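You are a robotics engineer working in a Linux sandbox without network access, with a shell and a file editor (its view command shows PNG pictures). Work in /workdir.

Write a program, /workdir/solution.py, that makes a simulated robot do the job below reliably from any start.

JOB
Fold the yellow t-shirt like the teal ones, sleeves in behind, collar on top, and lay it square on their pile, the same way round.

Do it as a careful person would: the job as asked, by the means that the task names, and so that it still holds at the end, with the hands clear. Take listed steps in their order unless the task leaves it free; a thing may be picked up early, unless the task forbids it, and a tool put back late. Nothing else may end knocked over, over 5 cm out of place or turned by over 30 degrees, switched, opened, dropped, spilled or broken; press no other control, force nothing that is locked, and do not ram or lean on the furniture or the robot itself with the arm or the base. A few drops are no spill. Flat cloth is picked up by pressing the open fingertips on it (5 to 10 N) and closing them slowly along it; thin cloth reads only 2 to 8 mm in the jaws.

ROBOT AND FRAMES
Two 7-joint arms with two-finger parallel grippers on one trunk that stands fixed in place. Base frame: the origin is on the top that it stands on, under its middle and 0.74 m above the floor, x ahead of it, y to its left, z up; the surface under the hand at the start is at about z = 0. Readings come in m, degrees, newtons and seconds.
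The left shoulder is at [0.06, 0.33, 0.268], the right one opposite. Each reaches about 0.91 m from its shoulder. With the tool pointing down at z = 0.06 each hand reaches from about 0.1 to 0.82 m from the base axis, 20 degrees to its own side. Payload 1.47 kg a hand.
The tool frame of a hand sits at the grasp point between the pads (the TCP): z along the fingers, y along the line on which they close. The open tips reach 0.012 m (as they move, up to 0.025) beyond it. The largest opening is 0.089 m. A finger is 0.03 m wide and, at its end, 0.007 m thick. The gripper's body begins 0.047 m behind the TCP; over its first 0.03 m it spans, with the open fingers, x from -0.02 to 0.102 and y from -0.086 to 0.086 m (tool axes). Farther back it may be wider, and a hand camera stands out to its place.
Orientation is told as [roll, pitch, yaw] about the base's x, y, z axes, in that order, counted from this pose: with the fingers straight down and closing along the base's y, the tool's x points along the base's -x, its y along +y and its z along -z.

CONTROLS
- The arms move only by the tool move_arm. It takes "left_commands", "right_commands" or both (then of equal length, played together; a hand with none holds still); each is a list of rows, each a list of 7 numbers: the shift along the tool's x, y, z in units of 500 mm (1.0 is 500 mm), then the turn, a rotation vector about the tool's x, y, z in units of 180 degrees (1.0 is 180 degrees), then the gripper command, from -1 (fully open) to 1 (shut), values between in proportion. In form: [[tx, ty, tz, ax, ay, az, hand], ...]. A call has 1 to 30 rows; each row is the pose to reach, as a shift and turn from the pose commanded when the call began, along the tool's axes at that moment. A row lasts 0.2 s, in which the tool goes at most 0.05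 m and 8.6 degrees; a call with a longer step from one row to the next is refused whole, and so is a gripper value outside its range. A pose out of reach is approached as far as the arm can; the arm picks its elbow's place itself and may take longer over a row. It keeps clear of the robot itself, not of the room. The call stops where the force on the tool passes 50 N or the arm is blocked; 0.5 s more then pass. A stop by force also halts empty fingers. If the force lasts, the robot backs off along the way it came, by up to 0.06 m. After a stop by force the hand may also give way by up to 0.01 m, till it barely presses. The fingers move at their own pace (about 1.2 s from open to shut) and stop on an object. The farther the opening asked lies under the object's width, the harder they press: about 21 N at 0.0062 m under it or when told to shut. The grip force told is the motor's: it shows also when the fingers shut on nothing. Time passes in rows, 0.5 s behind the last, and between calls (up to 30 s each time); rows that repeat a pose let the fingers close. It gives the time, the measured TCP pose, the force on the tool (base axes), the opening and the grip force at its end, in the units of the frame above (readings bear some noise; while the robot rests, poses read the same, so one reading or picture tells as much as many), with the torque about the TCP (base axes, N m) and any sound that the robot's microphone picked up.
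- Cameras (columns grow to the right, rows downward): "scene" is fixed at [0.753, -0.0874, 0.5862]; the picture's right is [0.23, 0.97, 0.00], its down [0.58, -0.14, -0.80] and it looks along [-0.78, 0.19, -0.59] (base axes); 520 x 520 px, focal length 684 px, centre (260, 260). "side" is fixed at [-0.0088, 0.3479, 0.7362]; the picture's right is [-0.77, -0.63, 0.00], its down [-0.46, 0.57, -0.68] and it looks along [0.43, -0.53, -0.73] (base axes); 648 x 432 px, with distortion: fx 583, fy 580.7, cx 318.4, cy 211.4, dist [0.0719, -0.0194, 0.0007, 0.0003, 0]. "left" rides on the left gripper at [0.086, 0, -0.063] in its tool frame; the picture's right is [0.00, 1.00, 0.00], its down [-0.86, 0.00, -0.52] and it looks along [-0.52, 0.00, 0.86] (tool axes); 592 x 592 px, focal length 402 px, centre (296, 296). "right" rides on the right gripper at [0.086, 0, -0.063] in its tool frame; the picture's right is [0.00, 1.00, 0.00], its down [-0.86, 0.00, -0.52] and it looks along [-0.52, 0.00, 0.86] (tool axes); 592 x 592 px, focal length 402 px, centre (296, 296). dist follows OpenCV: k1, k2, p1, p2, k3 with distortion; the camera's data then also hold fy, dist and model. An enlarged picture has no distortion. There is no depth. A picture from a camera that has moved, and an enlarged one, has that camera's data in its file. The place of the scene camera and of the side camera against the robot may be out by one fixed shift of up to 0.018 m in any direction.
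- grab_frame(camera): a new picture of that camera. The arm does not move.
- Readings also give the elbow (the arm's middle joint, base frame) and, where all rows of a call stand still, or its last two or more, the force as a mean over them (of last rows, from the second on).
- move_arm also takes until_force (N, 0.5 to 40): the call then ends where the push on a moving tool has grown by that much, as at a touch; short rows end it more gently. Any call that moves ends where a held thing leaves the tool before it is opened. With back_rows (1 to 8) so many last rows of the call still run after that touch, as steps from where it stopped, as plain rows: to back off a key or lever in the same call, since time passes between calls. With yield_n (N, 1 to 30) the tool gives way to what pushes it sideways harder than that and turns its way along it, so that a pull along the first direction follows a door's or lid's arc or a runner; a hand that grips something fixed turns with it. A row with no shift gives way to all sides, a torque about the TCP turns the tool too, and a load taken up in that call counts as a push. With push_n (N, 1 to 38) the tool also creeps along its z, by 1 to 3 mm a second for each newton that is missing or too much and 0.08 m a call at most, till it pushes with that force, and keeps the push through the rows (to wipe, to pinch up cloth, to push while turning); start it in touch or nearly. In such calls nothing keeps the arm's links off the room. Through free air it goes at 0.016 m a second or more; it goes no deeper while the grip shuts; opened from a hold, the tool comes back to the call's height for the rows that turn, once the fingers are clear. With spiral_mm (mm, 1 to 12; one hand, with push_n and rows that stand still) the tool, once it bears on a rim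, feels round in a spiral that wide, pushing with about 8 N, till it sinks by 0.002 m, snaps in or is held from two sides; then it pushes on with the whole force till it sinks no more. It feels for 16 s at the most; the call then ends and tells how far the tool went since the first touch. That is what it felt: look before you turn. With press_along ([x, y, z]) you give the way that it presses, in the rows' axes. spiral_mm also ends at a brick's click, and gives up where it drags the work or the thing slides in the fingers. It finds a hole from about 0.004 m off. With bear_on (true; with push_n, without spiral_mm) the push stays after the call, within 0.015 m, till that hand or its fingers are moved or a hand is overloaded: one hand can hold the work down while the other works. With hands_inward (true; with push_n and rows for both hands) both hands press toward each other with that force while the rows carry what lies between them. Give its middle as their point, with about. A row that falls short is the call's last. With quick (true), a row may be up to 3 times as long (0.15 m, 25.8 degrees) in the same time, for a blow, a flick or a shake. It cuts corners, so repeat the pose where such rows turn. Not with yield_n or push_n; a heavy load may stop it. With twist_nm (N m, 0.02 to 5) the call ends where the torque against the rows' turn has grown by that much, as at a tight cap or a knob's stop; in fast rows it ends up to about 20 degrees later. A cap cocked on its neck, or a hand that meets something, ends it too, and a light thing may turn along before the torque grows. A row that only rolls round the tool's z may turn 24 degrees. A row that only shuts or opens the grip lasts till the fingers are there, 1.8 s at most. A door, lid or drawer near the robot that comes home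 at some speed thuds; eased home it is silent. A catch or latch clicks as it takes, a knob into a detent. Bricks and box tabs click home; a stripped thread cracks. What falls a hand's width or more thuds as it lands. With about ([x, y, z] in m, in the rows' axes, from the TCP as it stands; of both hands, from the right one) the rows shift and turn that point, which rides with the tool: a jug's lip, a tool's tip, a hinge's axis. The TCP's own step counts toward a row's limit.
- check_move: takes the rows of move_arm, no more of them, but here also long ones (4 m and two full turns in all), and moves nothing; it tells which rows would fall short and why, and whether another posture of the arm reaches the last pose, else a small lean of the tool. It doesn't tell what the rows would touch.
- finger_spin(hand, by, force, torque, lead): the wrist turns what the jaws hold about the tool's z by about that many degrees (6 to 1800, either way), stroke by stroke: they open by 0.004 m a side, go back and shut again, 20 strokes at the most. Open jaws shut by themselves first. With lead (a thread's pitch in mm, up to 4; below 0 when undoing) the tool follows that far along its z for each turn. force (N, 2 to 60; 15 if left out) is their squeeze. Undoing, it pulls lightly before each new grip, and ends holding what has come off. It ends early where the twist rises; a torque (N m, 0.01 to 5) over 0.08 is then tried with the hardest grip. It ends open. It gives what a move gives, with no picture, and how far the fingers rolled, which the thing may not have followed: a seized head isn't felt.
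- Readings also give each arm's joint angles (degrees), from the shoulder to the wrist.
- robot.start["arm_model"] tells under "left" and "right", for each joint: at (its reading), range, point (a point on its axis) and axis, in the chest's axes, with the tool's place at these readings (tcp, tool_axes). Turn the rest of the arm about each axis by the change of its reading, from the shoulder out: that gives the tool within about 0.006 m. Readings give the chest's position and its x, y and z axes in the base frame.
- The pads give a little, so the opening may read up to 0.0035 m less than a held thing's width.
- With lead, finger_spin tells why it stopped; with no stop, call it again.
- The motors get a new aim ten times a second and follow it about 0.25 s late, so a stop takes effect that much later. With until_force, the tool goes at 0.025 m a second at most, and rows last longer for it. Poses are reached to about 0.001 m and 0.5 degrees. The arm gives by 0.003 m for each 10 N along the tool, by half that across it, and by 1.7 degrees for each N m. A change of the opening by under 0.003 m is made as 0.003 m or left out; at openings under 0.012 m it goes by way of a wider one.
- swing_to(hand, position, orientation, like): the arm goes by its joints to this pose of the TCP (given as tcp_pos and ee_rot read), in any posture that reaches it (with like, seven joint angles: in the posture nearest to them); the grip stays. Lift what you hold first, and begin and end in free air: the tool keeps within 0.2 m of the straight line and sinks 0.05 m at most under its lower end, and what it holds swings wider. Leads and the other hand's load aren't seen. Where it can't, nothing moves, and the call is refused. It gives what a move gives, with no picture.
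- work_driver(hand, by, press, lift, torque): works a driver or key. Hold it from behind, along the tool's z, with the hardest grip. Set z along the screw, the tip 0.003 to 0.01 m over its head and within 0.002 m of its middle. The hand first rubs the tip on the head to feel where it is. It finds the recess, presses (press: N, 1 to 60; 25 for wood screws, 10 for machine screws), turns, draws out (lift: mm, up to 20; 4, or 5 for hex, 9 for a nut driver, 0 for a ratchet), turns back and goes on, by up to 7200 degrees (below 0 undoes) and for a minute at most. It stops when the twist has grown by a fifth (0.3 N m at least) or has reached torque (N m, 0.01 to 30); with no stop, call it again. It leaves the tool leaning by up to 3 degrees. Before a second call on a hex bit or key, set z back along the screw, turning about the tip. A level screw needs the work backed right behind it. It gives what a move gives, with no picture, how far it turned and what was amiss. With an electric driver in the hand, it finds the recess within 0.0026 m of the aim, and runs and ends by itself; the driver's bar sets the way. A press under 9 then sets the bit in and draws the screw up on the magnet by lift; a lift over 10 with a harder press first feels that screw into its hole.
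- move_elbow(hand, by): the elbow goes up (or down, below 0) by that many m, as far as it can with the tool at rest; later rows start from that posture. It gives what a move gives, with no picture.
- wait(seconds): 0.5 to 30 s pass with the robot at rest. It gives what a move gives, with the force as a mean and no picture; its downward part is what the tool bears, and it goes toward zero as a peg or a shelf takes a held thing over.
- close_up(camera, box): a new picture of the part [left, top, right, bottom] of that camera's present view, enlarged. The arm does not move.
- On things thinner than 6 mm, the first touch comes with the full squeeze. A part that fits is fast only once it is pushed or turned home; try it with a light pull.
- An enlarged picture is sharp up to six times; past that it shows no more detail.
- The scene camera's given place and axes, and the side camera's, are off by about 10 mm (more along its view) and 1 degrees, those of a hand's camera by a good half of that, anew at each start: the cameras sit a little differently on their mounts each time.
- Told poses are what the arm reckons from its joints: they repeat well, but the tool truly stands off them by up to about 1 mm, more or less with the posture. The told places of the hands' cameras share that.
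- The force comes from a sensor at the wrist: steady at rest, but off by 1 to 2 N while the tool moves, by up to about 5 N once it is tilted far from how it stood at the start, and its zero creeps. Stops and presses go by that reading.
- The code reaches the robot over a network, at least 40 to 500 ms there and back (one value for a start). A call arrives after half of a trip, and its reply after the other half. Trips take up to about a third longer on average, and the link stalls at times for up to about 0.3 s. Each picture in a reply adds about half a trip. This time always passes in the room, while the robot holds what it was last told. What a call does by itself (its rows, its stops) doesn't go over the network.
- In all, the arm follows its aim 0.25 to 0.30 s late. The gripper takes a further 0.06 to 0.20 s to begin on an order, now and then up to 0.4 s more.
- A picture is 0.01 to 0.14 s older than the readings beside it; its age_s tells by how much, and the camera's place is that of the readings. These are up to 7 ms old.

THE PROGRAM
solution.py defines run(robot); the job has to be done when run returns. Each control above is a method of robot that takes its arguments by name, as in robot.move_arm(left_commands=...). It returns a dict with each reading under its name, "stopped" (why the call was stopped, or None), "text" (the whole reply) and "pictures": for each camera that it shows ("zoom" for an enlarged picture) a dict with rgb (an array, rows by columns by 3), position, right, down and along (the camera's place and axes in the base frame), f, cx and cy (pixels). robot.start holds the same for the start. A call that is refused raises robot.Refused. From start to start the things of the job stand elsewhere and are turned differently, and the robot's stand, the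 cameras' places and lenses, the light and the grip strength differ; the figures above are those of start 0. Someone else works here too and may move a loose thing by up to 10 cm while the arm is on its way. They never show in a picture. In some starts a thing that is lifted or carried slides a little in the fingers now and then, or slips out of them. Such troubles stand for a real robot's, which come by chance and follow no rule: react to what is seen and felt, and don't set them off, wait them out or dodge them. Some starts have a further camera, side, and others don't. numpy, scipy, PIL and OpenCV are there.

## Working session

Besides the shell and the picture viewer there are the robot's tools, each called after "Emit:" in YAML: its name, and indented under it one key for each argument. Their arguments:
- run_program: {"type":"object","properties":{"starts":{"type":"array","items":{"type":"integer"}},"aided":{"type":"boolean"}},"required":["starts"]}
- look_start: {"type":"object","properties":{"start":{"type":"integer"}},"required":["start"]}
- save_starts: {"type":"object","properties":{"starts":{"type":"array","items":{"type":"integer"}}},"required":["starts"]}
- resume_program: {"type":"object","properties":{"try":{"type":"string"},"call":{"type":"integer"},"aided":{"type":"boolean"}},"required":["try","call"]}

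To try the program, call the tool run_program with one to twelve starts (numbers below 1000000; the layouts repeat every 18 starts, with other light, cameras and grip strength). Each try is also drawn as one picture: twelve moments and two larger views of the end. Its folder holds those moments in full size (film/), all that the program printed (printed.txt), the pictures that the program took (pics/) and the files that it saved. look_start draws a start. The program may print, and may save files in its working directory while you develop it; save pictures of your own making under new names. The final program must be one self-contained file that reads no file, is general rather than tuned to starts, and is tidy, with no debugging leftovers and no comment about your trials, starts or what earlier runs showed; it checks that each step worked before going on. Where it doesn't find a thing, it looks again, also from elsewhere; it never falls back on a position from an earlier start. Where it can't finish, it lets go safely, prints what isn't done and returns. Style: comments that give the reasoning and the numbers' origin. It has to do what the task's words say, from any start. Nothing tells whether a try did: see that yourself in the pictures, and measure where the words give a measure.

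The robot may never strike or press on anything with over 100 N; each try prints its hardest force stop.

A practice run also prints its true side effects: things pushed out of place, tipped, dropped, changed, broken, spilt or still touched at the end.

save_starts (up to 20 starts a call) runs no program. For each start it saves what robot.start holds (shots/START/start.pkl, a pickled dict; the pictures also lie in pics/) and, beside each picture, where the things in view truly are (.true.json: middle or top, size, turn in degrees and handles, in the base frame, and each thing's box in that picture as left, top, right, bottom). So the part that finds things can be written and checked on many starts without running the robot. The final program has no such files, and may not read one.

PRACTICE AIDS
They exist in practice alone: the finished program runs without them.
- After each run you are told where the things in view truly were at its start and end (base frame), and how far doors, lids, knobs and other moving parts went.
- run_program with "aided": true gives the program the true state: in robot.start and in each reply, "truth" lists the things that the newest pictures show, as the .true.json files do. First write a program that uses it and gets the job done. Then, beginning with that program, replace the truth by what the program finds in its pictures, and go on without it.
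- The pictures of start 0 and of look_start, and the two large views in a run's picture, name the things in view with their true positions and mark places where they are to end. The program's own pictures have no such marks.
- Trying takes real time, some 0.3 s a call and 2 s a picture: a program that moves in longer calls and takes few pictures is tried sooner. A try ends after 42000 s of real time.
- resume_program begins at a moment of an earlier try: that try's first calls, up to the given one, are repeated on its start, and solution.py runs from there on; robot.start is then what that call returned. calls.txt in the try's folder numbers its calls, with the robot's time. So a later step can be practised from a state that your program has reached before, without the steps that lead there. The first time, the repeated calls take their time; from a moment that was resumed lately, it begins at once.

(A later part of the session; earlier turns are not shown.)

```bash
cd /workdir; ls; ls dev runs; wc -l sol.py dev/*.py; cat sol.py
```

```text
dev
mo.py
montage.py
pics
runs
shots
sol.py
solution.py
stages.py
start0
view
dev:
e1.py
e2.py
e3.py
fake.py
lib.py
lib2.py
vis.py

runs:
002_start0
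003_start12
003_start13
003_start17
003_start2
003_start7
004_start0
004_start1
004_start11
004_start15
004_start16
004_start17
004_start2
004_start4
004_start6
004_start7
004_start8
004_start9
  497 sol.py
   29 dev/e1.py
   25 dev/e2.py
  112 dev/e3.py
   45 dev/fake.py
  100 dev/lib.py
   68 dev/lib2.py
   23 dev/vis.py
  899 total
import cv2
import numpy as np
from scipy.optimize import least_squares
from scipy.spatial import cKDTree
from scipy.spatial.transform import Rotation

HANDS = {"left": 1, "right": -1}
UP = np.array([0.0, 0.0, 1.0])
FINGERS_DOWN = np.diag([-1.0, 1.0, -1.0])
WIDE = 0.089
CAMERA = np.array([0.086, 0.0, -0.063])
CAMERA_TILT = 31.0

K = dict(side_e=0.030, side_d=0.043, side_k=0.8, side_z=0.014, sweep=0.03, sweep_up=0.003, side_loss=0.003, width=0.0,
         hem_e=0.025, hem_d=0.04, hem_lean=8, hem_lean2=14, hem_pitch=0, hem_end=0.097, hem_k=0.75, hem_z=0.028, hem_sweep=0.0,
         pick_e=0.035, pick_d=0.052, pick_tilt=0, pick_f=9, lay_t0=35, lay_t1=45, lay_over=0.025, lay_sag=0.015, lay_z=0.012, lay_add=0.0)


class Trouble(Exception):
    """A step did not work."""


# ---------------------------------------------------------------- geometry

def attitude(yaw, pitch=0.0, roll=0.0):
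    return Rotation.from_euler("xyz", [roll, pitch, yaw], degrees=True).as_matrix() @ FINGERS_DOWN


def turn(axis, degrees):
    return Rotation.from_rotvec(np.radians(degrees) * np.asarray(axis)).as_matrix()


def tip_reach(opening):
    return np.interp(opening, [0.02, 0.035, 0.05, 0.07, WIDE], [0.025, 0.0243, 0.0228, 0.0185, 0.012])


class Frame:
    """Axes of a shirt on the table: u from the collar toward the hem, v to the left of u."""

    def __init__(self, origin, yaw):
        self.origin, self.yaw = np.asarray(origin, float)[:2], yaw
        c, s = np.cos(np.radians(yaw)), np.sin(np.radians(yaw))
        self.u, self.v = np.array([c, s, 0.0]), np.array([-s, c, 0.0])
        self.axes = np.array([[c, s], [-s, c]])

    def at(self, u, v, z=0.0):
        return np.array([*(self.origin + np.array([u, v]) @ self.axes), z])

    def local(self, points):
        return (np.asarray(points)[..., :2] - self.origin) @ self.axes.T

    def world(self, points):
        return points @ self.axes + self.origin

    def moved(self, u, v, yaw=0.0):
        return Frame(self.at(u, v), self.yaw + yaw)


def crossings(outline, axis, value):
    """The lowest and highest place at which the closed outline crosses the line axis = value."""
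    a, b = outline, np.roll(outline, -1, axis=0)
    hit = (a[:, axis] <= value) != (b[:, axis] <= value)
    if not hit.any():
        raise Trouble("the cloth is not where it was expected")
    a, b = a[hit], b[hit]
    across = a[:, 1 - axis] + (value - a[:, axis]) / (b[:, axis] - a[:, axis]) * (b - a)[:, 1 - axis]
    return np.array([across.min(), across.max()])


def edges(outline, axis, low, high):
    """Places along the axis, and the outline's two edges at each."""
    places = np.linspace(low, high, 15)
    return places, np.array([crossings(outline, axis, p) for p in places])


def centred(frame, points, low, high):
    """The frame, shifted and turned onto the outline's middle line between u = low and high."""
    for _ in range(2):
        places, sides = edges(frame.local(points), 0, low, high)
        slope, offset = np.polyfit(places, sides.mean(axis=1), 1)
        frame = frame.moved(0.0, offset, np.degrees(np.arctan(slope)))
    return frame


def notches(points):
    """The outline's hollows, deepest first: (depth, deepest point, both rims)."""
    grid = np.round(points * 1e4).astype(np.int32)
    hull = np.sort(cv2.convexHull(grid, returnPoints=False)[:, 0])
    found = []
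    for i, j in zip(hull, [*hull[1:], hull[0] + len(points)]):
        arc = points[np.arange(i, j + 1) % len(points)]
        chord = arc[-1] - arc[0]
        depth = np.abs((arc - arc[0]) @ [chord[1], -chord[0]]) / max(np.linalg.norm(chord), 1e-9)
        found.append((depth.max(), arc[depth.argmax()], arc[0], arc[-1]))
    return sorted(found, key=lambda notch: -notch[0])


def gaps(points, outline):
    """Signed distances of points from a closed outline."""
    along = np.roll(outline, -3, axis=0) - np.roll(outline, 3, axis=0)
    normal = along[:, ::-1] * [1, -1] / np.maximum(np.linalg.norm(along, axis=1, keepdims=True), 1e-9)
    distance, i = cKDTree(outline).query(points)
    signed = np.sum((points - outline[i]) * normal[i], axis=1)
    return np.where(distance < 0.003, signed, np.sign(signed) * distance)


def match(shape, points, frame):
    """The frame, near the given one, in which the shape's points lie on the outline; and their gaps."""
    def misfit(x):
        return gaps(frame.moved(x[0], x[1], x[2] * 300).world(shape), points)
    x = np.zeros(3)
    for scale in (0.02, 0.003):
        x = least_squares(misfit, x, loss="cauchy", f_scale=scale, x_scale=0.01, max_nfev=25).x
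    return frame.moved(x[0], x[1], x[2] * 300), np.abs(misfit(x))


# ---------------------------------------------------------------- moving

class Arms:
    """Moves the hands through poses (fingertip point, attitude, opening)."""

    def __init__(self, robot):
        self.robot, self.state = robot, robot.start
        self.asked = {hand: WIDE for hand in HANDS}

    def opening(self, hand):
        return self.state[hand + "_opening"]

    def tool(self, hand):
        roll, pitch, yaw = self.state[hand + "_ee_rot"]
        return np.array(self.state[hand + "_tcp_pos"]), attitude(yaw, pitch, roll)

    def pose(self, hand):
        tcp, axes = self.tool(hand)
        return tcp + axes[:, 2] * tip_reach(self.asked[hand]), axes, self.asked[hand]

    def play(self, poses, **options):
        """One row for each pose."""
        count = len(next(iter(poses.values())))
        for first in range(0, count, 30):
            commands = {}
            for hand, sequence in poses.items():
                tcp, axes = self.tool(hand)
                push = axes[:, 2] @ self.state[hand + "_ft_force"]
                if push < -3:
                    tcp = tcp - axes[:, 2] * push * 0.0003
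                rows = []
                for tip, goal, opening in sequence[first:first + 30]:
                    shift = axes.T @ (tip - goal[:, 2] * tip_reach(opening) - tcp)
                    spin = Rotation.from_matrix(axes.T @ goal).as_rotvec()
                    rows.append([*(shift / 0.5).tolist(), *(spin / np.pi).tolist(), float(1 - 2 * opening / WIDE)])
                    self.asked[hand] = opening
                commands[hand + "_commands"] = rows
            self.state = self.robot.move_arm(**commands, **options)
            if "until_force" in options:
                return
            if self.state["stopped"]:
                raise Trouble("an arm was stopped: " + self.state["stopped"])
            for hand, sequence in poses.items():
                if np.linalg.norm(self.pose(hand)[0] - sequence[first:first + 30][-1][0]) > 0.02:
                    raise Trouble(f"the {hand} hand could not reach its place")

    def lines(self, ways, step=0.047, start=None):
        """Rows along straight lines through the waypoints, the hands in step."""
        now = start or {hand: self.pose(hand) for hand in ways}
        poses = {hand: [] for hand in ways}
        for leg in zip(*ways.values()):
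            goals = dict(zip(ways, leg))
            spins = {h: Rotation.from_matrix(now[h][1].T @ goals[h][1]).as_rotvec() for h in ways}
            count = 1
            for hand in ways:
                angle = np.linalg.norm(spins[hand])
                travel = np.linalg.norm(goals[hand][0] - now[hand][0]) + 0.025 * angle
                travel += abs(tip_reach(goals[hand][2]) - tip_reach(now[hand][2]))
                count = max(count, int(np.ceil(travel / step)), int(np.ceil(np.degrees(angle) / 8.3)))
            for hand in ways:
                (a, axes, a_open), (b, _, b_open) = now[hand], goals[hand]
                for f in np.arange(1, count + 1) / count:
                    poses[hand].append((a + f * (b - a), axes @ Rotation.from_rotvec(f * spins[hand]).as_matrix(),
                                        a_open + f * (b_open - a_open)))
            now = goals
        return poses

    def move(self, step=0.047, **ways):
        self.play(self.lines(ways, step))

    def pinch(self, bites, force=7):
        """bites: hand -> (inner fingertip's place, outward direction, attitude, opening)."""
        above = {hand: (inner + out * opening / 2, axes, opening) for hand, (inner, out, axes, opening) in bites.items()}
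        self.move(0.015, **{hand: [(tip + UP * 0.002, axes, opening)] for hand, (tip, axes, opening) in above.items()})
        poses = {}
        for hand, (_, out, _, opening) in bites.items():
            tip, axes, _ = self.pose(hand)
            tcp = tip - axes[:, 2] * tip_reach(opening)
            steps = [opening] * 3 + list(np.linspace(opening, 0, 7)[1:]) + [0.0] * 2
            poses[hand] = [(tcp - out * (opening - max(o, 0.004)) / 2 + axes[:, 2] * tip_reach(o), axes, o) for o in steps]
        self.play(poses, push_n=force)

    def arch(self, ends, height, count):
        """Carry on half ellipses to the ends (hand -> (place, attitude))."""
        poses = {}
        for hand, (end, goal) in ends.items():
            tip, axes, _ = self.pose(hand)
            spin = Rotation.from_matrix(axes.T @ goal).as_rotvec()
            rise = height * np.linalg.norm((end - tip)[:2]) / 2
            poses[hand] = [(tip + (end - tip) * (1 - np.cos(np.pi * f)) / 2 + UP * rise * np.sin(np.pi * f),
                            axes @ Rotation.from_rotvec(f * spin).as_matrix(), 0.0)
                           for f in np.arange(1, count + 1) / count]
        self.play(poses)

    def let_go(self, strokes, opening=0.03, rise=0.08):
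        """Open, stroke along the given vector, and rise."""
        ways = {}
        for hand, stroke in strokes.items():
            tip, axes, _ = self.pose(hand)
            places = [tip] * 3 + [tip + stroke * f for f in (1 / 3, 2 / 3, 1)] + [tip + stroke + UP * rise]
            ways[hand] = [(place, axes, opening) for place in places]
        self.move(0.035, **ways)


# ---------------------------------------------------------------- seeing

class Eye:
    """The right hand's camera."""

    def __init__(self, arms):
        self.arms = arms
        self.error = np.zeros(6)

    def picture(self):
        picture = self.arms.robot.grab_frame(camera="right")["pictures"]["right"]
        return dict(picture, opening=self.arms.opening("right"))

    @staticmethod
    def pose_over(place, height, yaw):
        axes = attitude(yaw, CAMERA_TILT)
        tcp = np.array([place[0], place[1], height]) - axes @ CAMERA
        return tcp + axes[:, 2] * tip_reach(WIDE), axes, WIDE

    def to_table(self, picture, pixels, z, error=None):
        error = self.error if error is None else error
        axes = np.array([picture["right"], picture["down"], picture["along"]]).T
        place = picture["position"] + axes @ error[:3]
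        rays = np.column_stack([(pixels + 0.5 - [picture["cx"], picture["cy"]]) / picture["f"], np.ones(len(pixels))])
        rays = rays @ (axes @ Rotation.from_rotvec(error[3:]).as_matrix()).T
        return (place + rays * (z - place[2]) / np.minimum(rays[:, 2:], -0.05))[:, :2]

    @staticmethod
    def hidden(picture):
        """The pixels at the picture's rim and round the fingers."""
        mask = np.ones(picture["rgb"].shape[:2], np.uint8)
        mask[3:-3, 3:-3] = 0
        s, c = np.sin(np.radians(CAMERA_TILT)), np.cos(np.radians(CAMERA_TILT))
        axes = np.array([[0, 1, 0], [-c, 0, -s], [-s, 0, c]])
        half, reach = picture["opening"] / 2, tip_reach(picture["opening"])
        for side in (1, -1):
            box = np.array([[x, side * (half + y), z] for x in (-0.022, 0.022)
                            for y, z in ((-0.007, reach + 0.005), (0.014, reach + 0.005), (-0.007, -0.05), (0.04, -0.05))])
            seen = (box - CAMERA) @ axes.T
            pixels = seen[:, :2] / seen[:, 2:] * picture["f"] + [picture["cx"], picture["cy"]]
            cv2.fillConvexPoly(mask, cv2.convexHull(pixels.astype(np.int32)), 1)
        return mask.astype(bool)

    @staticmethod
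    def coloured(picture, colour):
        r, g, b = cv2.GaussianBlur(picture["rgb"].astype(np.float32), (0, 0), 0.8).transpose(2, 0, 1)
        total = r + g + b + 20
        if colour == "yellow":
            mask = ((r - b) / total > 0.24) & (g > 0.5 * r)
        else:
            mask = ((g - r) / total > 0.12) & (g > 0.9 * b)
        return cv2.morphologyEx(mask.astype(np.uint8), cv2.MORPH_OPEN, np.ones((3, 3), np.uint8))

    def contour(self, picture, colour):
        """The rim of the largest patch of that colour on the table, and which of its pixels are true edge."""
        best, largest = None, 0.002
        for rim in cv2.findContours(self.coloured(picture, colour), cv2.RETR_EXTERNAL, cv2.CHAIN_APPROX_NONE)[0]:
            points = self.to_table(picture, rim[:, 0], 0.0)
            area, (x, y) = cv2.contourArea(points.astype(np.float32)), points.mean(axis=0)
            if area > largest and 0.05 < x < 0.75 and -0.75 < y < 0.45:
                best, largest = rim[:, 0], area
        if best is None:
            raise Trouble(f"no {colour} shirt is in view")
        clear = ~self.hidden(picture)[best[:, 1], best[:, 0]]
        smooth = sum(np.roll(best, k, axis=0) for k in range(-2, 3)) / 5
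        return smooth, clear

    def outline(self, picture, colour, z):
        pixels, clear = self.contour(picture, colour)
        return self.to_table(picture, pixels, z), clear

    def calibrate(self, pictures):
        """Find how the camera sits, from views of the flat shirt; the last one shows it whole."""
        whole = self.contour(pictures[-1], "yellow")[0]
        parts = []
        for picture in pictures[:-1]:
            pixels, clear = self.contour(picture, "yellow")
            parts.append((picture, pixels[clear][::5]))
        spread = np.array([0.006] * 3 + [0.01] * 3)

        def misfit(x):
            outline = self.to_table(pictures[-1], whole, 0.003, x * spread)
            points = np.vstack([self.to_table(picture, pixels, 0.003, x * spread) for picture, pixels in parts])
            return np.concatenate([gaps(points, outline) / 0.002, x])
        x = np.zeros(6)
        for scale in (5.0, 1.0):
            x = least_squares(misfit, x, loss="soft_l1", f_scale=scale, max_nfev=15).x
        self.error = x * spread
        return np.percentile(np.abs(misfit(x)[:-6]), 80) * 0.002


class FlatShirt:
    """The pose and measures of the spread shirt; the frame's origin is the middle of the neckline."""

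    def __init__(self, points):
        (_, pit_a, *_), (_, pit_b, *_) = notches(points)[:2]
        frame = Frame((pit_a + pit_b) / 2, np.degrees(np.arctan2(*(pit_a - pit_b) * [-1, 1])))
        top, hem = crossings(frame.local(points), 1, 0.0)
        if -top > hem:
            frame, hem = frame.moved(0, 0, 180), -top
        frame = centred(Frame(frame.origin, (frame.yaw + 180) % 360 - 180), points, 0.04, hem - 0.03)
        top, hem = crossings(frame.local(points), 1, 0.0)
        self.frame = frame.moved(top, 0.0)
        self.shape = self.frame.local(points)
        self.length = hem - top
        self.collar = -self.shape[:, 0].min()
        self.cuff = np.mean([self.shape[np.argmax(s * self.shape[:, 1]), 0] for s in (1, -1)])
        self.lopsided = np.percentile(np.abs(gaps(self.shape * [1, -1], self.shape)), 95)


class Pile:
    """The pose and size of the pile; the frame's origin is its middle."""

    def __init__(self, points):
        middle, _, yaw = cv2.minAreaRect(points.astype(np.float32))
        frames = [Frame(middle, (yaw + 90 * k + 180) % 360 - 180) for k in range(4)]

        def neckline(frame):
            ends = edges(frame.local(points), 1, -0.06, 0.06)[1][:, 0]
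            return ends[6:9].mean() - (ends[:4].min() + ends[-4:].min()) / 2
        self.notch = sorted(map(neckline, frames))
        frame = centred(max(frames, key=neckline), points, -0.055, 0.06)
        local = frame.local(points)
        self.frame = frame.moved((local[:, 0].min() + local[:, 0].max()) / 2, 0.0)
        self.shape = self.frame.local(points)
        self.length = np.ptp(local[:, 0])
        self.width = np.diff(edges(self.shape, 0, -0.055, 0.06)[1]).mean()


# ---------------------------------------------------------------- the job

class Job:
    def __init__(self, robot):
        self.arms = Arms(robot)
        self.eye = Eye(self.arms)
        self.aside = (np.array([0.38, 0.28, 0.15]), attitude(180), 0.03)

    def look(self, place, height, yaw, via=None):
        """A picture straight down on the place, with the left hand out of the way."""
        ways = {"left": [self.aside], "right": [self.eye.pose_over(place, height, yaw)]}
        if via:
            ways = {hand: [via[hand]] + way for hand, way in ways.items()}
        self.arms.move(**ways)
        return self.eye.picture()

    def survey(self):
        arms, eye = self.arms, self.eye
        pictures = [dict(arms.robot.start["pictures"]["right"], opening=WIDE)]
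        middle = np.array([0.31, 0.02])
        for yaw, place, height in ((0, middle, 0.52), (-90, middle + [0.02, -0.17], 0.52)):
            arms.move(left=[(self.aside[0] + UP * 0.1, attitude(45 - yaw), 0.03)], right=[eye.pose_over(place, height, yaw)])
            pictures.append(eye.picture())
        middle = eye.outline(pictures[1], "yellow", 0.003)[0].mean(axis=0)
        place = eye.outline(pictures[2], "teal", 0.03)[0].mean(axis=0)
        pile = self.look(place, 0.38, -90)
        place = Pile(eye.outline(pile, "teal", 0.03)[0]).frame.origin
        arms.move(right=[(np.array([*place, 0.12]), attitude(-90), 0.03), (np.array([*place, 0.065]), attitude(-90), 0.03)])
        arms.play(arms.lines({"right": [(np.array([*place, 0.0]), attitude(-90), 0.03)]}, 0.005), until_force=2)
        self.pile_top = arms.pose("right")[0][2]
        via = {"left": self.aside, "right": (np.array([max(place[0], 0.35), place[1] + 0.05, 0.2]), attitude(-110), WIDE)}
        pictures.append(self.look(middle + [0.03, 0.0], 0.52, -180, via))
        self.residual = eye.calibrate(pictures)
        self.pile = Pile(eye.outline(pile, "teal", self.pile_top - 0.01)[0])
        self.points = eye.outline(pictures[-1], "yellow", 0.003)[0]
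        self.shirt = FlatShirt(self.points)
        self.frame = self.shirt.frame

    def fold_side(self, side):
        arms, shirt, frame = self.arms, self.shirt, self.frame
        outline = frame.local(self.points)
        axes = attitude(frame.yaw + 180)
        out = side * frame.v
        crease = (self.pile.width + K['width']) / 2 + K['side_loss']
        bites, ends = {}, {}
        for hand, own in HANDS.items():
            u, inset = (shirt.length - 0.02, K['side_e']) if own == side else (shirt.cuff + 0.017, K['side_e'] + 0.003)
            v = (side * crossings(outline, 0, u)).max() - inset
            bites[hand] = (frame.at(u, side * v, 0.003), out, axes, K['side_d'])
            z = K['side_z'] + (0.004 if side < 0 and own != side else 0.0)
            ends[hand] = (frame.at(u, side * (2 * crease - v), z), axes)
        ways = {}
        for hand, own in HANDS.items():
            inner, _, _, opening = bites[hand]
            near = inner + UP * 0.11 if own == side else frame.at(0.13, own * 0.08, 0.13)
            ways[hand] = [(near, axes, opening), (inner + out * opening / 2 + UP * 0.03, axes, opening)]
        arms.move(**ways)
        arms.pinch(bites)
        arms.arch(ends, K['side_k'], 12)
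        arms.let_go({hand: -out * K['sweep'] + UP * K['sweep_up'] for hand in HANDS})
        via = {hand: (frame.at(0.35 if own == side else 0.13, own * 0.14, 0.12), axes, 0.03) for hand, own in HANDS.items()}
        self.points = self.eye.outline(self.look(frame.at(0.2, 0), 0.46, -180, via), "yellow", 0.005)[0]
        if side > 0:
            self.frame, _ = match(shirt.shape[shirt.shape[:, 1] < 0.04][::4], self.points, frame)
        else:
            frame = centred(frame, self.points, 0.04, shirt.length - 0.03)
            self.frame = frame.moved(crossings(frame.local(self.points), 1, 0.0)[0], 0.0)

    def fold_hem(self):
        arms, frame = self.arms, self.frame
        outline = frame.local(self.points)
        bites, ends, ways = {}, {}, {}
        for hand, side in HANDS.items():
            u = crossings(outline, 1, side * 0.06)[1] - 0.02
            v = (side * crossings(outline, 0, u)).max() - K['hem_e']
            axes = turn(frame.u, -side * K['hem_lean']) @ attitude(frame.yaw + 180)
            bites[hand] = (frame.at(u, side * v, 0.006), side * frame.v, axes, K['hem_d'])
            axes2 = turn(frame.v, -K['hem_pitch']) @ turn(frame.u, -side * K['hem_lean2']) @ attitude(frame.yaw + 180)
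            ends[hand] = (frame.at(K['hem_end'], side * (v + 0.002), K['hem_z']), axes2)
            ways[hand] = [(frame.at(u, side * 0.12, 0.1), axes, K['hem_d']), (frame.at(u, side * (v + K['hem_d'] / 2), 0.036), axes, K['hem_d'])]
        arms.move(**ways)
        arms.pinch(bites)
        arms.arch(ends, K['hem_k'], 14)
        arms.let_go({hand: side * frame.v * K['hem_sweep'] + UP * 0.006 for hand, side in HANDS.items()})
        via = {hand: (frame.at(0.16, side * 0.13, 0.15), attitude(frame.yaw + 180), 0.03) for hand, side in HANDS.items()}
        self.points = self.eye.outline(self.look(frame.at(0.1, 0), 0.36, -90, via), "yellow", 0.012)[0]

    def pick(self):
        arms, frame = self.arms, self.frame
        outline = frame.local(self.points)
        places, ends = edges(outline, 1, -0.055, 0.055)
        slope, fold = np.polyfit(places, ends[:, 1], 1)
        middle = edges(outline, 0, fold - 0.06, fold - 0.02)[1].mean()
        self.fold = fold
        frame = frame.moved(fold + slope * middle, middle, -np.degrees(np.arctan(slope)) / 2)
        axes = turn(frame.v, K['pick_tilt']) @ attitude(frame.yaw - 90)
        e, d = K['pick_e'], K['pick_d']
        arms.move(right=[(frame.at(d / 2 - e, 0, 0.06), axes, d)])
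        arms.pinch({"right": (frame.at(-e, 0, 0.012), frame.u, axes, d)}, K['pick_f'])
        self.hang = fold + self.shirt.collar - e
        upright = attitude(frame.yaw - 90)
        arms.move(0.03, right=[(frame.at(-e - 0.015, 0, 0.08), upright, 0.0), (frame.at(-0.1, 0, 0.16), upright, 0.0), (frame.at(-0.1, 0, self.hang + 0.09), upright, 0.0)])

    def carry(self):
        arms, pile = self.arms, self.pile
        frame, top, hang = pile.frame, self.pile_top, self.hang
        z = top + hang + 0.05
        yaw = (self.frame.yaw - 90 + frame.yaw - 270) / 2
        axes = turn(frame.v, K['lay_t0']) @ attitude(frame.yaw - 270)
        arms.move(0.03, right=[(np.array([0.36, -0.2, z]), attitude(yaw), 0.0), (frame.at(0.02, 0, z), axes, 0.0),
                               (frame.at(-pile.length / 2 - 0.015, 0, z), axes, 0.0)])

    def lay(self):
        arms, pile = self.arms, self.pile
        frame, top, hang = pile.frame, self.pile_top, self.hang
        near = -pile.length / 2
        reach = pile.length / 2 + (hang + K['pick_e']) / 2 - K['pick_e'] + K['lay_add']
        way = []
        for f in np.linspace(0, 1, 15):
            angle = f * np.pi / 2
            radius = (hang - K['lay_over']) * (1 - f) + reach * f - K['lay_sag'] * np.sin(2 * angle)
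            axes = turn(frame.v, K['lay_t0'] + f * (K['lay_t1'] - K['lay_t0'])) @ attitude(frame.yaw - 270)
            way.append((frame.at(near - 0.015 * (1 - f) + radius * np.sin(angle), 0, top + K['lay_z'] * f + radius * np.cos(angle)), axes, 0.0))
        arms.move(0.025, right=way)

    def release(self):
        frame = self.pile.frame
        self.arms.let_go({"right": frame.u * 0.045 + UP * 0.015}, 0.035)

    def inspect(self):
        frame = self.pile.frame
        self.arms.move(right=[(frame.at(0.1, 0, 0.25), attitude(-180), WIDE), self.eye.pose_over(frame.origin, 0.40, -90)])
        self.eye.picture()

    def do(self):
        self.survey()
        self.fold_side(1)
        self.fold_side(-1)
        self.fold_hem()
        self.pick()
        self.carry()
        self.lay()
        self.release()
        self.inspect()


def run(robot):
    Job(robot).do()
```

```bash
cd /workdir; cat dev/fake.py; cat dev/e3.py; cat stages.py; cat mo.py; cat dev/vis.py
```

```text
"""A kinematic stand-in for the robot: checks row limits and catches slips in the code."""
import pickle, json, glob, sys, os, numpy as np, importlib.util, tempfile
from scipy.spatial.transform import Rotation as Rot
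R0 = np.diag([-1., 1., -1.])
class Fake:
    class Refused(Exception): pass
    def __init__(s, n):
        s.start = pickle.load(open(f'/workdir/shots/{n}/start.pkl', 'rb')); th = {}
        for f in glob.glob(f'/workdir/shots/{n}/pics/*.true.json'):
            for t in json.load(open(f))['things']: th[t['name'] + str(t['centre'])] = t
        s.start['truth'] = s.truth = list(th.values()); s.st = {k: v for k, v in s.start.items() if k != 'pictures'}
    def move_arm(s, left_commands=None, right_commands=None, **kw):
        s.st = dict(s.st)
        if left_commands and right_commands: assert len(left_commands) == len(right_commands)
        for h, rows in (('left', left_commands), ('right', right_commands)):
            if not rows: continue
            assert 1 <= len(rows) <= 30
            prev = np.zeros(7)
            for r in np.array(rows):
                assert np.linalg.norm(r[:3] - prev[:3]) * .5 <= 0.05 * (3 if kw.get('quick') else 1) + 1e-9, ('step', h, r, prev)
                d = (Rot.from_rotvec(prev[3:6] * np.pi).inv() * Rot.from_rotvec(r[3:6] * np.pi)).as_rotvec(degrees=True)
                assert np.linalg.norm(d) <= (25.8 if kw.get('quick') else 24 if np.allclose(r[:3], prev[:3]) and np.allclose(d[:2], 0) else 8.6), ('turn', h, d)
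                assert abs(r[6]) <= 1; prev = r
            R = Rot.from_euler('xyz', s.st[h + '_ee_rot'], degrees=True).as_matrix() @ R0
            s.st[h + '_tcp_pos'] = (np.array(s.st[h + '_tcp_pos']) + R @ r[:3] * .5).round(4).tolist()
            s.st[h + '_ee_rot'] = Rot.from_matrix(R @ Rot.from_rotvec(r[3:6] * np.pi).as_matrix() @ R0).as_euler('xyz', degrees=True).round(1).tolist()
            s.st[h + '_opening'] = max(0.004, (1 - r[6]) * 0.0445)
        s.st['t'] += len(left_commands or right_commands) * .2 + .7
        return s.st
    def grab_frame(s, camera):
        s.st['t'] += .3
        if camera not in ('left', 'right'): return {**s.st, 'pictures': {camera: s.start['pictures'][camera]}}
        import cv2
        R = Rot.from_euler('xyz', s.st[camera + '_ee_rot'], degrees=True).as_matrix() @ R0
        p = dict(position=np.array(s.st[camera + '_tcp_pos']) + R @ [0.086, 0, -0.063], right=R @ [0, 1, 0], down=R @ [-.856, 0, -.517], along=R @ [-.517, 0, .856], f=402., cx=296., cy=296.)
        im = np.full((592, 592, 3), 120, np.uint8)
        t = [x for x in s.truth if 'yellow' in x['name']][0]; P = np.array(t['own_corners'] + [t['neck']])[[0, 1, 2, 4, 3]] - p['position']
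        z = np.maximum(P @ p['along'], 0.01)
        cv2.fillPoly(im, [np.stack([296 + 402 * P @ p['right'] / z, 296 + 402 * P @ p['down'] / z], 1).astype(np.int32)], (180, 120, 40))
        return {**s.st, 'pictures': {camera: {**p, 'rgb': im}}}
if __name__ == '__main__':
    for n in map(int, sys.argv[1:]):
        os.chdir(tempfile.mkdtemp())
        sp = importlib.util.spec_from_file_location('sol', '/workdir/solution.py'); m = importlib.util.module_from_spec(sp); sp.loader.exec_module(m)
        f = Fake(n); m.run(f); print(n, 'ok, t =', round(f.st['t'], 1), os.getcwd())
KEY = {0: (0.101, -0.01), 1: (0.175, 0.005), 2: (0.116, -0.1), 3: (0.091, 0.026), 4: (0.105, -0.083), 5: (0.094, 0.041), 6: (0.137, -0.004), 7: (0.193, 0.022), 8: (0.16, 0.065), 9: (0.105, 0.008), 10: (0.115, -0.068), 11: (0.106, 0.029), 12: (0.081, 0.098), 13: (0.081, -0.023), 14: (0.096, 0.044), 15: (0.117, 0.01), 16: (0.143, 0.024), 17: (0.125, 0.13)}
#       e      d     tilt k    sweep  half   pick
VAR = {0: (0.015, 0.025, 0, 0.8, 0.0, 'hv', 'edge'),
       1: (0.015, 0.025, 30, 0.8, 0.03, 'hu', 'scoop'),
       6: (0.022, 0.032, 0, 0.8, 0.03, 'hu', 'edge'),
       7: (0.022, 0.032, 30, 0.8, 0.0, 'hu', 'top'),
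       8: (0.030, 0.040, 0, 0.8, 0.03, 'hu', 'scoop'),
       9: (0.030, 0.040, 30, 1.0, 0.03, 'hv', 'scoop'),
       15: (0.030, 0.025, 0, 1.0, 0.0, 'cv', 'edge'),
       16: (0.030, 0.025, 30, 0.8, 0.03, 'cu', 'edge'),
       2: (0.022, 0.032, 30, 1.0, 0.03, 'cv', 'scoop'),
       4: (0.022, 0.018, 30, 0.8, 0.03, 'hv', 'top'),
       11: (0.022, 0.032, 40, 0.6, 0.03, 'hv', 'edge'),
       17: (0.018, 0.028, 30, 1.0, 0.0, 'cu', 'scoop')}
def run(robot):
    b = Bot(robot); t0 = time.time()
    neck, u, v, L = shirt_frame(b.truth['yellow t-shirt'])
    key = min(KEY, key=lambda k: np.linalg.norm(neck - KEY[k]))
    e, d, tilt, k, sweep, half, pick = VAR[key]; log(key, VAR[key])
    yaw = np.degrees(np.arctan2(u[1], u[0]))
    P2 = lambda a, c: neck + a * u + c * v
    P = lambda a, c, z: np.array([*P2(a, c), z])
    spin(b, {'left': 170, 'right': -170})
    pc = np.array(b.truth['teal_top']['centre']) if 'teal_top' in b.truth else np.array([0.36, -0.4, 0])
    b.go('right', (pc[0] - 0.06, pc[1], 0.27), rot(0, 31, 180), step=0.048, turn=8.3); b.pic('right', 'p0')
    overhead(b, P2(0.2, 0), 's0', 0.40)
    D = rot(0, 0, yaw + 180); w = 0.087
    for s in (1, -1):
        hh, hs = ('left', 'right') if s > 0 else ('right', 'left')
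        if s < 0:
            b.path({'left': [(P(0.13, 0.12, 0.12), D, gcmd(d))], 'right': [(P(0.36, -0.12, 0.14), D, gcmd(d))]}, step=0.048, turn=8.3)
        else:
            b.path({'left': [(P(0.37, 0.15, 0.10), D, gcmd(d))], 'right': [(P(0.13, 0.0, 0.16), D, gcmd(d))]}, step=0.048, turn=8.3)
        vh, vs = 0.15 - e, 0.227 - e - 0.005
        pinch(b, {hh: (P(0.365, s * vh, 0.003), s * v, D, d), hs: (P(0.105, s * vs, 0.003), s * v, D, d)})
        b.pic(hh, 'g%d' % (s < 0))
        carry(b, {hh: P2(0.365, s * (2 * w - vh)), hs: P2(0.105, s * (2 * w - vs))}, u, s * tilt, k, 12, {hh: 0.013, hs: 0.013 if s > 0 else 0.017})
        b.pic(hh, 'c%d' % (s < 0))
        release(b, [hh, hs], -s * v * sweep)
        if s > 0:
            b.path({'left': [(P(0.33, 0.2, 0.12), D, None)], 'right': [(P(0.12, -0.08, 0.14), D, None)]}, step=0.048, turn=8.3)
        else:
            b.path({'left': [(P(0.13, 0.12, 0.12), D, None)], 'right': [(P(0.36, -0.10, 0.14), D, None)]}, step=0.048, turn=8.3)
        pic = overhead(b, P2(0.2, 0), 's%d' % (1 + (s < 0)))
    # the strip as it lies
    pts = unproject(pic, yellow(pic), 0.008) - neck
    U, V = pts @ u, pts @ v
    uh = np.percentile(U, 95); u0 = np.array(b.truth['yellow t-shirt']['neck'])[:2] - neck
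    sel = (U > 0.3) & (U < 0.36); vh0 = (V[sel].min() + V[sel].max()) / 2
    vc0 = u0 @ v; uc = u0 @ u
    log('strip', uh, uc, vh0, vc0, V[sel].max() - V[sel].min())
    spec, ends = {}, {}
    for h, s in SG.items():
        if half[1] == 'u':
            R = rot(0, 0, yaw + s * 270); off = 0.06; ee = 0.028
            if half[0] == 'h': spec[h] = (P(uh - ee, vh0 + s * off, 0.006), u, R, 0.04); ends[h] = P2(uc + 0.005 + ee, vc0 + s * off)
            else: spec[h] = (P(uc + ee + 0.002, vc0 + s * off, 0.006), -u, R, 0.045); ends[h] = P2(uh - ee, vh0 + s * off)
        else:
            R = D; off = 0.066
            if half[0] == 'h': spec[h] = (P(uh - 0.018, vh0 + s * off, 0.006), s * v, R, 0.035); ends[h] = P2(uc + 0.005 + 0.018, vc0 + s * off)
            else: spec[h] = (P(uc + 0.025, vc0 + s * off, 0.006), s * v, R, 0.035); ends[h] = P2(uh - 0.02, vh0 + s * off)
    b.path({h: [(np.array([*(sp[0][:2] + SG[h] * v * 0.05), 0.12]), sp[2], gcmd(sp[3]))] for h, sp in spec.items()}, step=0.048, turn=8.3)
    pinch(b, spec)
    b.pic('left', 'g2')
    sg = -1 if half[0] == 'h' else 1
    carry(b, ends, v, 0 if half[1] == 'v' else (sg * 20 if sg > 0 else 0), 0.75, 16, {h: 0.022 for h in SG})
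    b.pic('left', 'c2')
    release(b, ['left', 'right'], sg * u * 0.0)
    b.path({h: [(b.pose(h)[0] + np.array([*(SG[h] * v * 0.05 - sg * u * 0.08), 0.04]), rot(0, 0, yaw + SG[h] * 225), None)] for h in SG}, step=0.048, turn=8.3)
    pic = overhead(b, P2(0.1 if half[0] == 'h' else 0.3, 0), 's3', 0.27)
    pts = unproject(pic, yellow(pic), 0.012) - neck
    U, V = pts @ u, pts @ v
    vm = (np.percentile(V, 3) + np.percentile(V, 97)) / 2
    uf = U[abs(V - vm) < 0.03].max()
    log('package', U.min(), uf, V.min(), V.max())
    # take the far end with the right hand
    R = rot(0, 0, yaw - 90)
    b.go('right', P(uf, vm, 0.13), R, gcmd(0.05), step=0.048, turn=8.3)
    if pick == 'edge':
        pinch(b, {'right': (P(uf - 0.04, vm, 0.012), u, R, 0.055)}, force=9, n=7)
    elif pick == 'top':
        pinch(b, {'right': (P(uf - 0.06, vm, 0.012), u, R, 0.05)}, force=9, n=7)
    else:
        T = 40; Rs = axrot(v, T) @ R; o = 0.05
        dn = -np.cross(np.array([*v, 0]), Rs[:, 2]); dn *= -np.sign(dn[2])       # closing line, toward the lower finger
        def at(uu, oo, z): return P(uu, vm, z + 0.007 * np.sin(np.radians(T))) - dn * oo / 2 - Rs[:, 2] * ext(oo)
        b.path({'right': [(at(uf + 0.015, o, 0.03), Rs, gcmd(o))]}, step=0.048, turn=8.3)
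        b.path({'right': [(at(uf + 0.015, o, -0.004), Rs, gcmd(o))]}, step=0.01, until_force=2); st(b, 'down')
        zt = b.pose('right')[0][2] - at(0, o, 0)[2]; log('table at', zt)
        b.path({'right': [(at(uf - 0.03, o, zt), Rs, gcmd(o))]}, step=0.01); st(b, 'under')
        b.pic('right', 'under')
        b.play({'right': [(at(uf - 0.03, max(oo, 0.012), zt + 0.001), Rs, gcmd(oo)) for oo in (0.042, 0.034, 0.026, 0.018, 0.01, 0, 0, 0)]}); st(b, 'shut')
    b.pic('right', 'g3')
    p, Rn = b.pose('right')
    top = P(uf - 0.10, vm, 0.29)
    b.path({'right': [(p + np.array([*(-u * 0.015), 0.08]), Rn, 1.0), (top, R, 1.0)],
            'left': [(None, None, None), (top + np.array([0.16, 0.26, -0.11]), rot(0, -45, -125 + 360), -1.0)]}, step=0.03, turn=8.3); st(b, 'lifted')
    b.pic('left', 'hang'); log(b.truth['yellow t-shirt'])
    pt = b.truth['teal_top']; pc = np.array(pt['centre'])[:2]; py = pt['yaw'] - 90
    pu = np.array([np.cos(np.radians(py)), np.sin(np.radians(py))]); pv = np.array([-pu[1], pu[0]])
    Q = lambda a, z: np.array([*(pc + pu * a), z])
    s0 = Q(-0.09, 0.29); s0 = s0 if np.linalg.norm(s0[:2] - [0.06, -0.33]) > 0.22 else Q(-0.03, 0.29)
    Rp = rot(0, 0, py - 270)
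    b.path({'right': [((top + s0) / 2 + [0.06, 0, 0], rot(0, 0, (yaw - 90 + py - 270) / 2), 1.0), (s0, Rp, 1.0)]}, step=0.03, turn=8.3); st(b, 'over pile')
    b.pic('left', 'hang2')
    Re = axrot(pv, 35) @ Rp
    b.path({'right': [(Q(-0.06, 0.23), Rp, 1.0), (Q(0.03, 0.13), axrot(pv, 20) @ Rp, 1.0), (tcp(Q(0.075, 0.056), Re), Re, 1.0)]}, step=0.02); st(b, 'laid')
    b.pic('left', 'laid')
    p, Rn = b.pose('right')
    b.path({'right': [(p, Rn, gcmd(0.035))] * 3 + [(p + np.array([*(pu * 0.04), 0.02]), Rn, None), (p + np.array([*(pu * 0.04), 0.1]), Rn, None)]}, step=0.02)
    overhead(b, pc, 's4', 0.27)
    log('wall', time.time() - t0)
import sys,glob,os,re,ast; sys.path.insert(0,'dev')
from vis import *
import json
# usage: stages.py run stage[,stage] [starts]   (s*: shirt frame, s4/p*: pile frame)
run=sys.argv[1]; names=sys.argv[2].split(','); 
dirs=sorted(glob.glob(f'runs/{run}_start*'),key=lambda d:int(d.split('start')[1]))
if len(sys.argv)>3 and sys.argv[3]!='all': dirs=[f'runs/{run}_start{s}' for s in sys.argv[3].split(',')]
res=float(os.environ.get('RES',0.0012)); cols=int(os.environ.get('COLS',6))
def truth(n):
    th={}
    for f in glob.glob(f'shots/{n%18}/pics/*.true.json'):
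        for t in json.load(open(f))['things']: th[t['name']+('T' if t['centre'][2]>0.02 else '')]=t
    return th
ims=[]
for nm in names:
  for d in dirs:
    n=int(d.split('start')[1]); th=truth(n)
    if not os.path.exists(f'{d}/{nm}.pkl'): continue
    p=pickle.load(open(f'{d}/{nm}.pkl','rb'))
    if nm[0]=='p' or nm=='s4':
        t=th['folded teal t-shirtT']; o=np.array(t['centre'][:2]); a=np.radians(t['yaw']-90); u=np.array([np.cos(a),np.sin(a)]); ur,vr,z=(-0.16,0.16),(-0.15,0.15),0.055
    else:
        t=th['yellow t-shirt']; o=np.array(t['neck'][:2]); u=np.mean(t['own_corners'][:2],0)[:2]-o; u/=np.linalg.norm(u)
        ur,vr,z=((-0.04,0.42),(-0.15,0.15),0.01) if nm[:2]!='s3' or os.environ.get('FULL') else ((-0.06,0.26),(-0.15,0.15),0.018)
    im=ortho(p,o,u,z,ur,vr,res); im=np.clip(im*(165/np.percentile(im[...,0],90)),0,255).astype(np.uint8)
    im=grid(im,ur,vr,res)
    cv2.putText(im,f'{n} {nm}',(30,30),0,0.6,(0,255,0),2); ims.append(im)
H=max(i.shape[0] for i in ims); ims=[np.pad(i,((0,H-i.shape[0]),(0,2),(0,0))) for i in ims]
rows=[np.hstack(ims[i:i+cols]) for i in range(0,len(ims),cols)]
W=max(r.shape[1] for r in rows)
cv2.imwrite('view/a.png',np.vstack([np.pad(r,((0,0),(0,W-r.shape[1]),(0,0))) for r in rows])[:,:,::-1])
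import sys,cv2,numpy as np,os
# usage: mo.py out cols height files...
out,cols,h=sys.argv[1],int(sys.argv[2]),int(sys.argv[3]); fs=sys.argv[4:]
ims=[]
for f in fs:
    im=cv2.imread(f)
    if im is None: continue
    im=cv2.resize(im,(int(im.shape[1]*h/im.shape[0]),h),interpolation=cv2.INTER_AREA if h<im.shape[0] else cv2.INTER_CUBIC)
    cv2.putText(im,(os.path.basename(os.path.dirname(f))+'/' if os.environ.get('D') else '')+os.path.basename(f)[:-4],(4,16),0,0.5,(0,255,0),1); ims.append(im)
rows=[np.hstack(ims[i:i+cols]) for i in range(0,len(ims),cols)]
W=max(r.shape[1] for r in rows)
cv2.imwrite(out,np.vstack([np.pad(r,((0,0),(0,W-r.shape[1]),(0,0))) for r in rows]))
import numpy as np, cv2, pickle
def project(p, P):
    d = P - np.asarray(p['position'])
    x = d @ np.asarray(p['right']); y = d @ np.asarray(p['down']); z = d @ np.asarray(p['along'])
    x = x / z; y = y / z
    if 'dist' in p:
        k1,k2,p1,p2,k3 = p['dist']; r2 = x*x+y*y; s = 1+k1*r2+k2*r2**2+k3*r2**3
        x, y = x*s+2*p1*x*y+p2*(r2+2*x*x), y*s+p1*(r2+2*y*y)+2*p2*x*y
    return np.stack([p['cx'] + p['f'] * x, p['cy'] + p.get('fy', p['f']) * y], -1)
def ortho(p, o, u, z, ur, vr, res=0.001):
    """rows: along u; columns: along v (left of u)"""
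    v = np.array([-u[1], u[0]])
    U, V = np.meshgrid(np.arange(*ur, res), np.arange(*vr, res), indexing='ij')
    P = np.concatenate([o + U[..., None] * u + V[..., None] * v, np.full(U.shape + (1,), z)], -1)
    m = (project(p, P) - 0.5).astype(np.float32)
    return cv2.remap(p['rgb'], m[..., 0], m[..., 1], cv2.INTER_CUBIC)
def grid(im, ur, vr, res, step=0.05):
    im = np.ascontiguousarray(im); ov = im.copy()
    for a in np.arange(np.ceil(ur[0]/step)*step, ur[1], step):
        r = int(round((a-ur[0])/res)); cv2.line(ov,(0,r),(im.shape[1],r),(255,255,255),1); cv2.putText(im,'%.2f'%a,(0,r-2),0,0.35,(255,255,255),1)
    for a in np.arange(np.ceil(vr[0]/step)*step, vr[1], step):
        c = int(round((a-vr[0])/res)); cv2.line(ov,(c,0),(c,im.shape[0]),(255,255,255),1); cv2.putText(im,'%.2f'%a,(c,10),0,0.35,(255,255,255),1)
    return cv2.addWeighted(im,0.75,ov,0.25,0)
```

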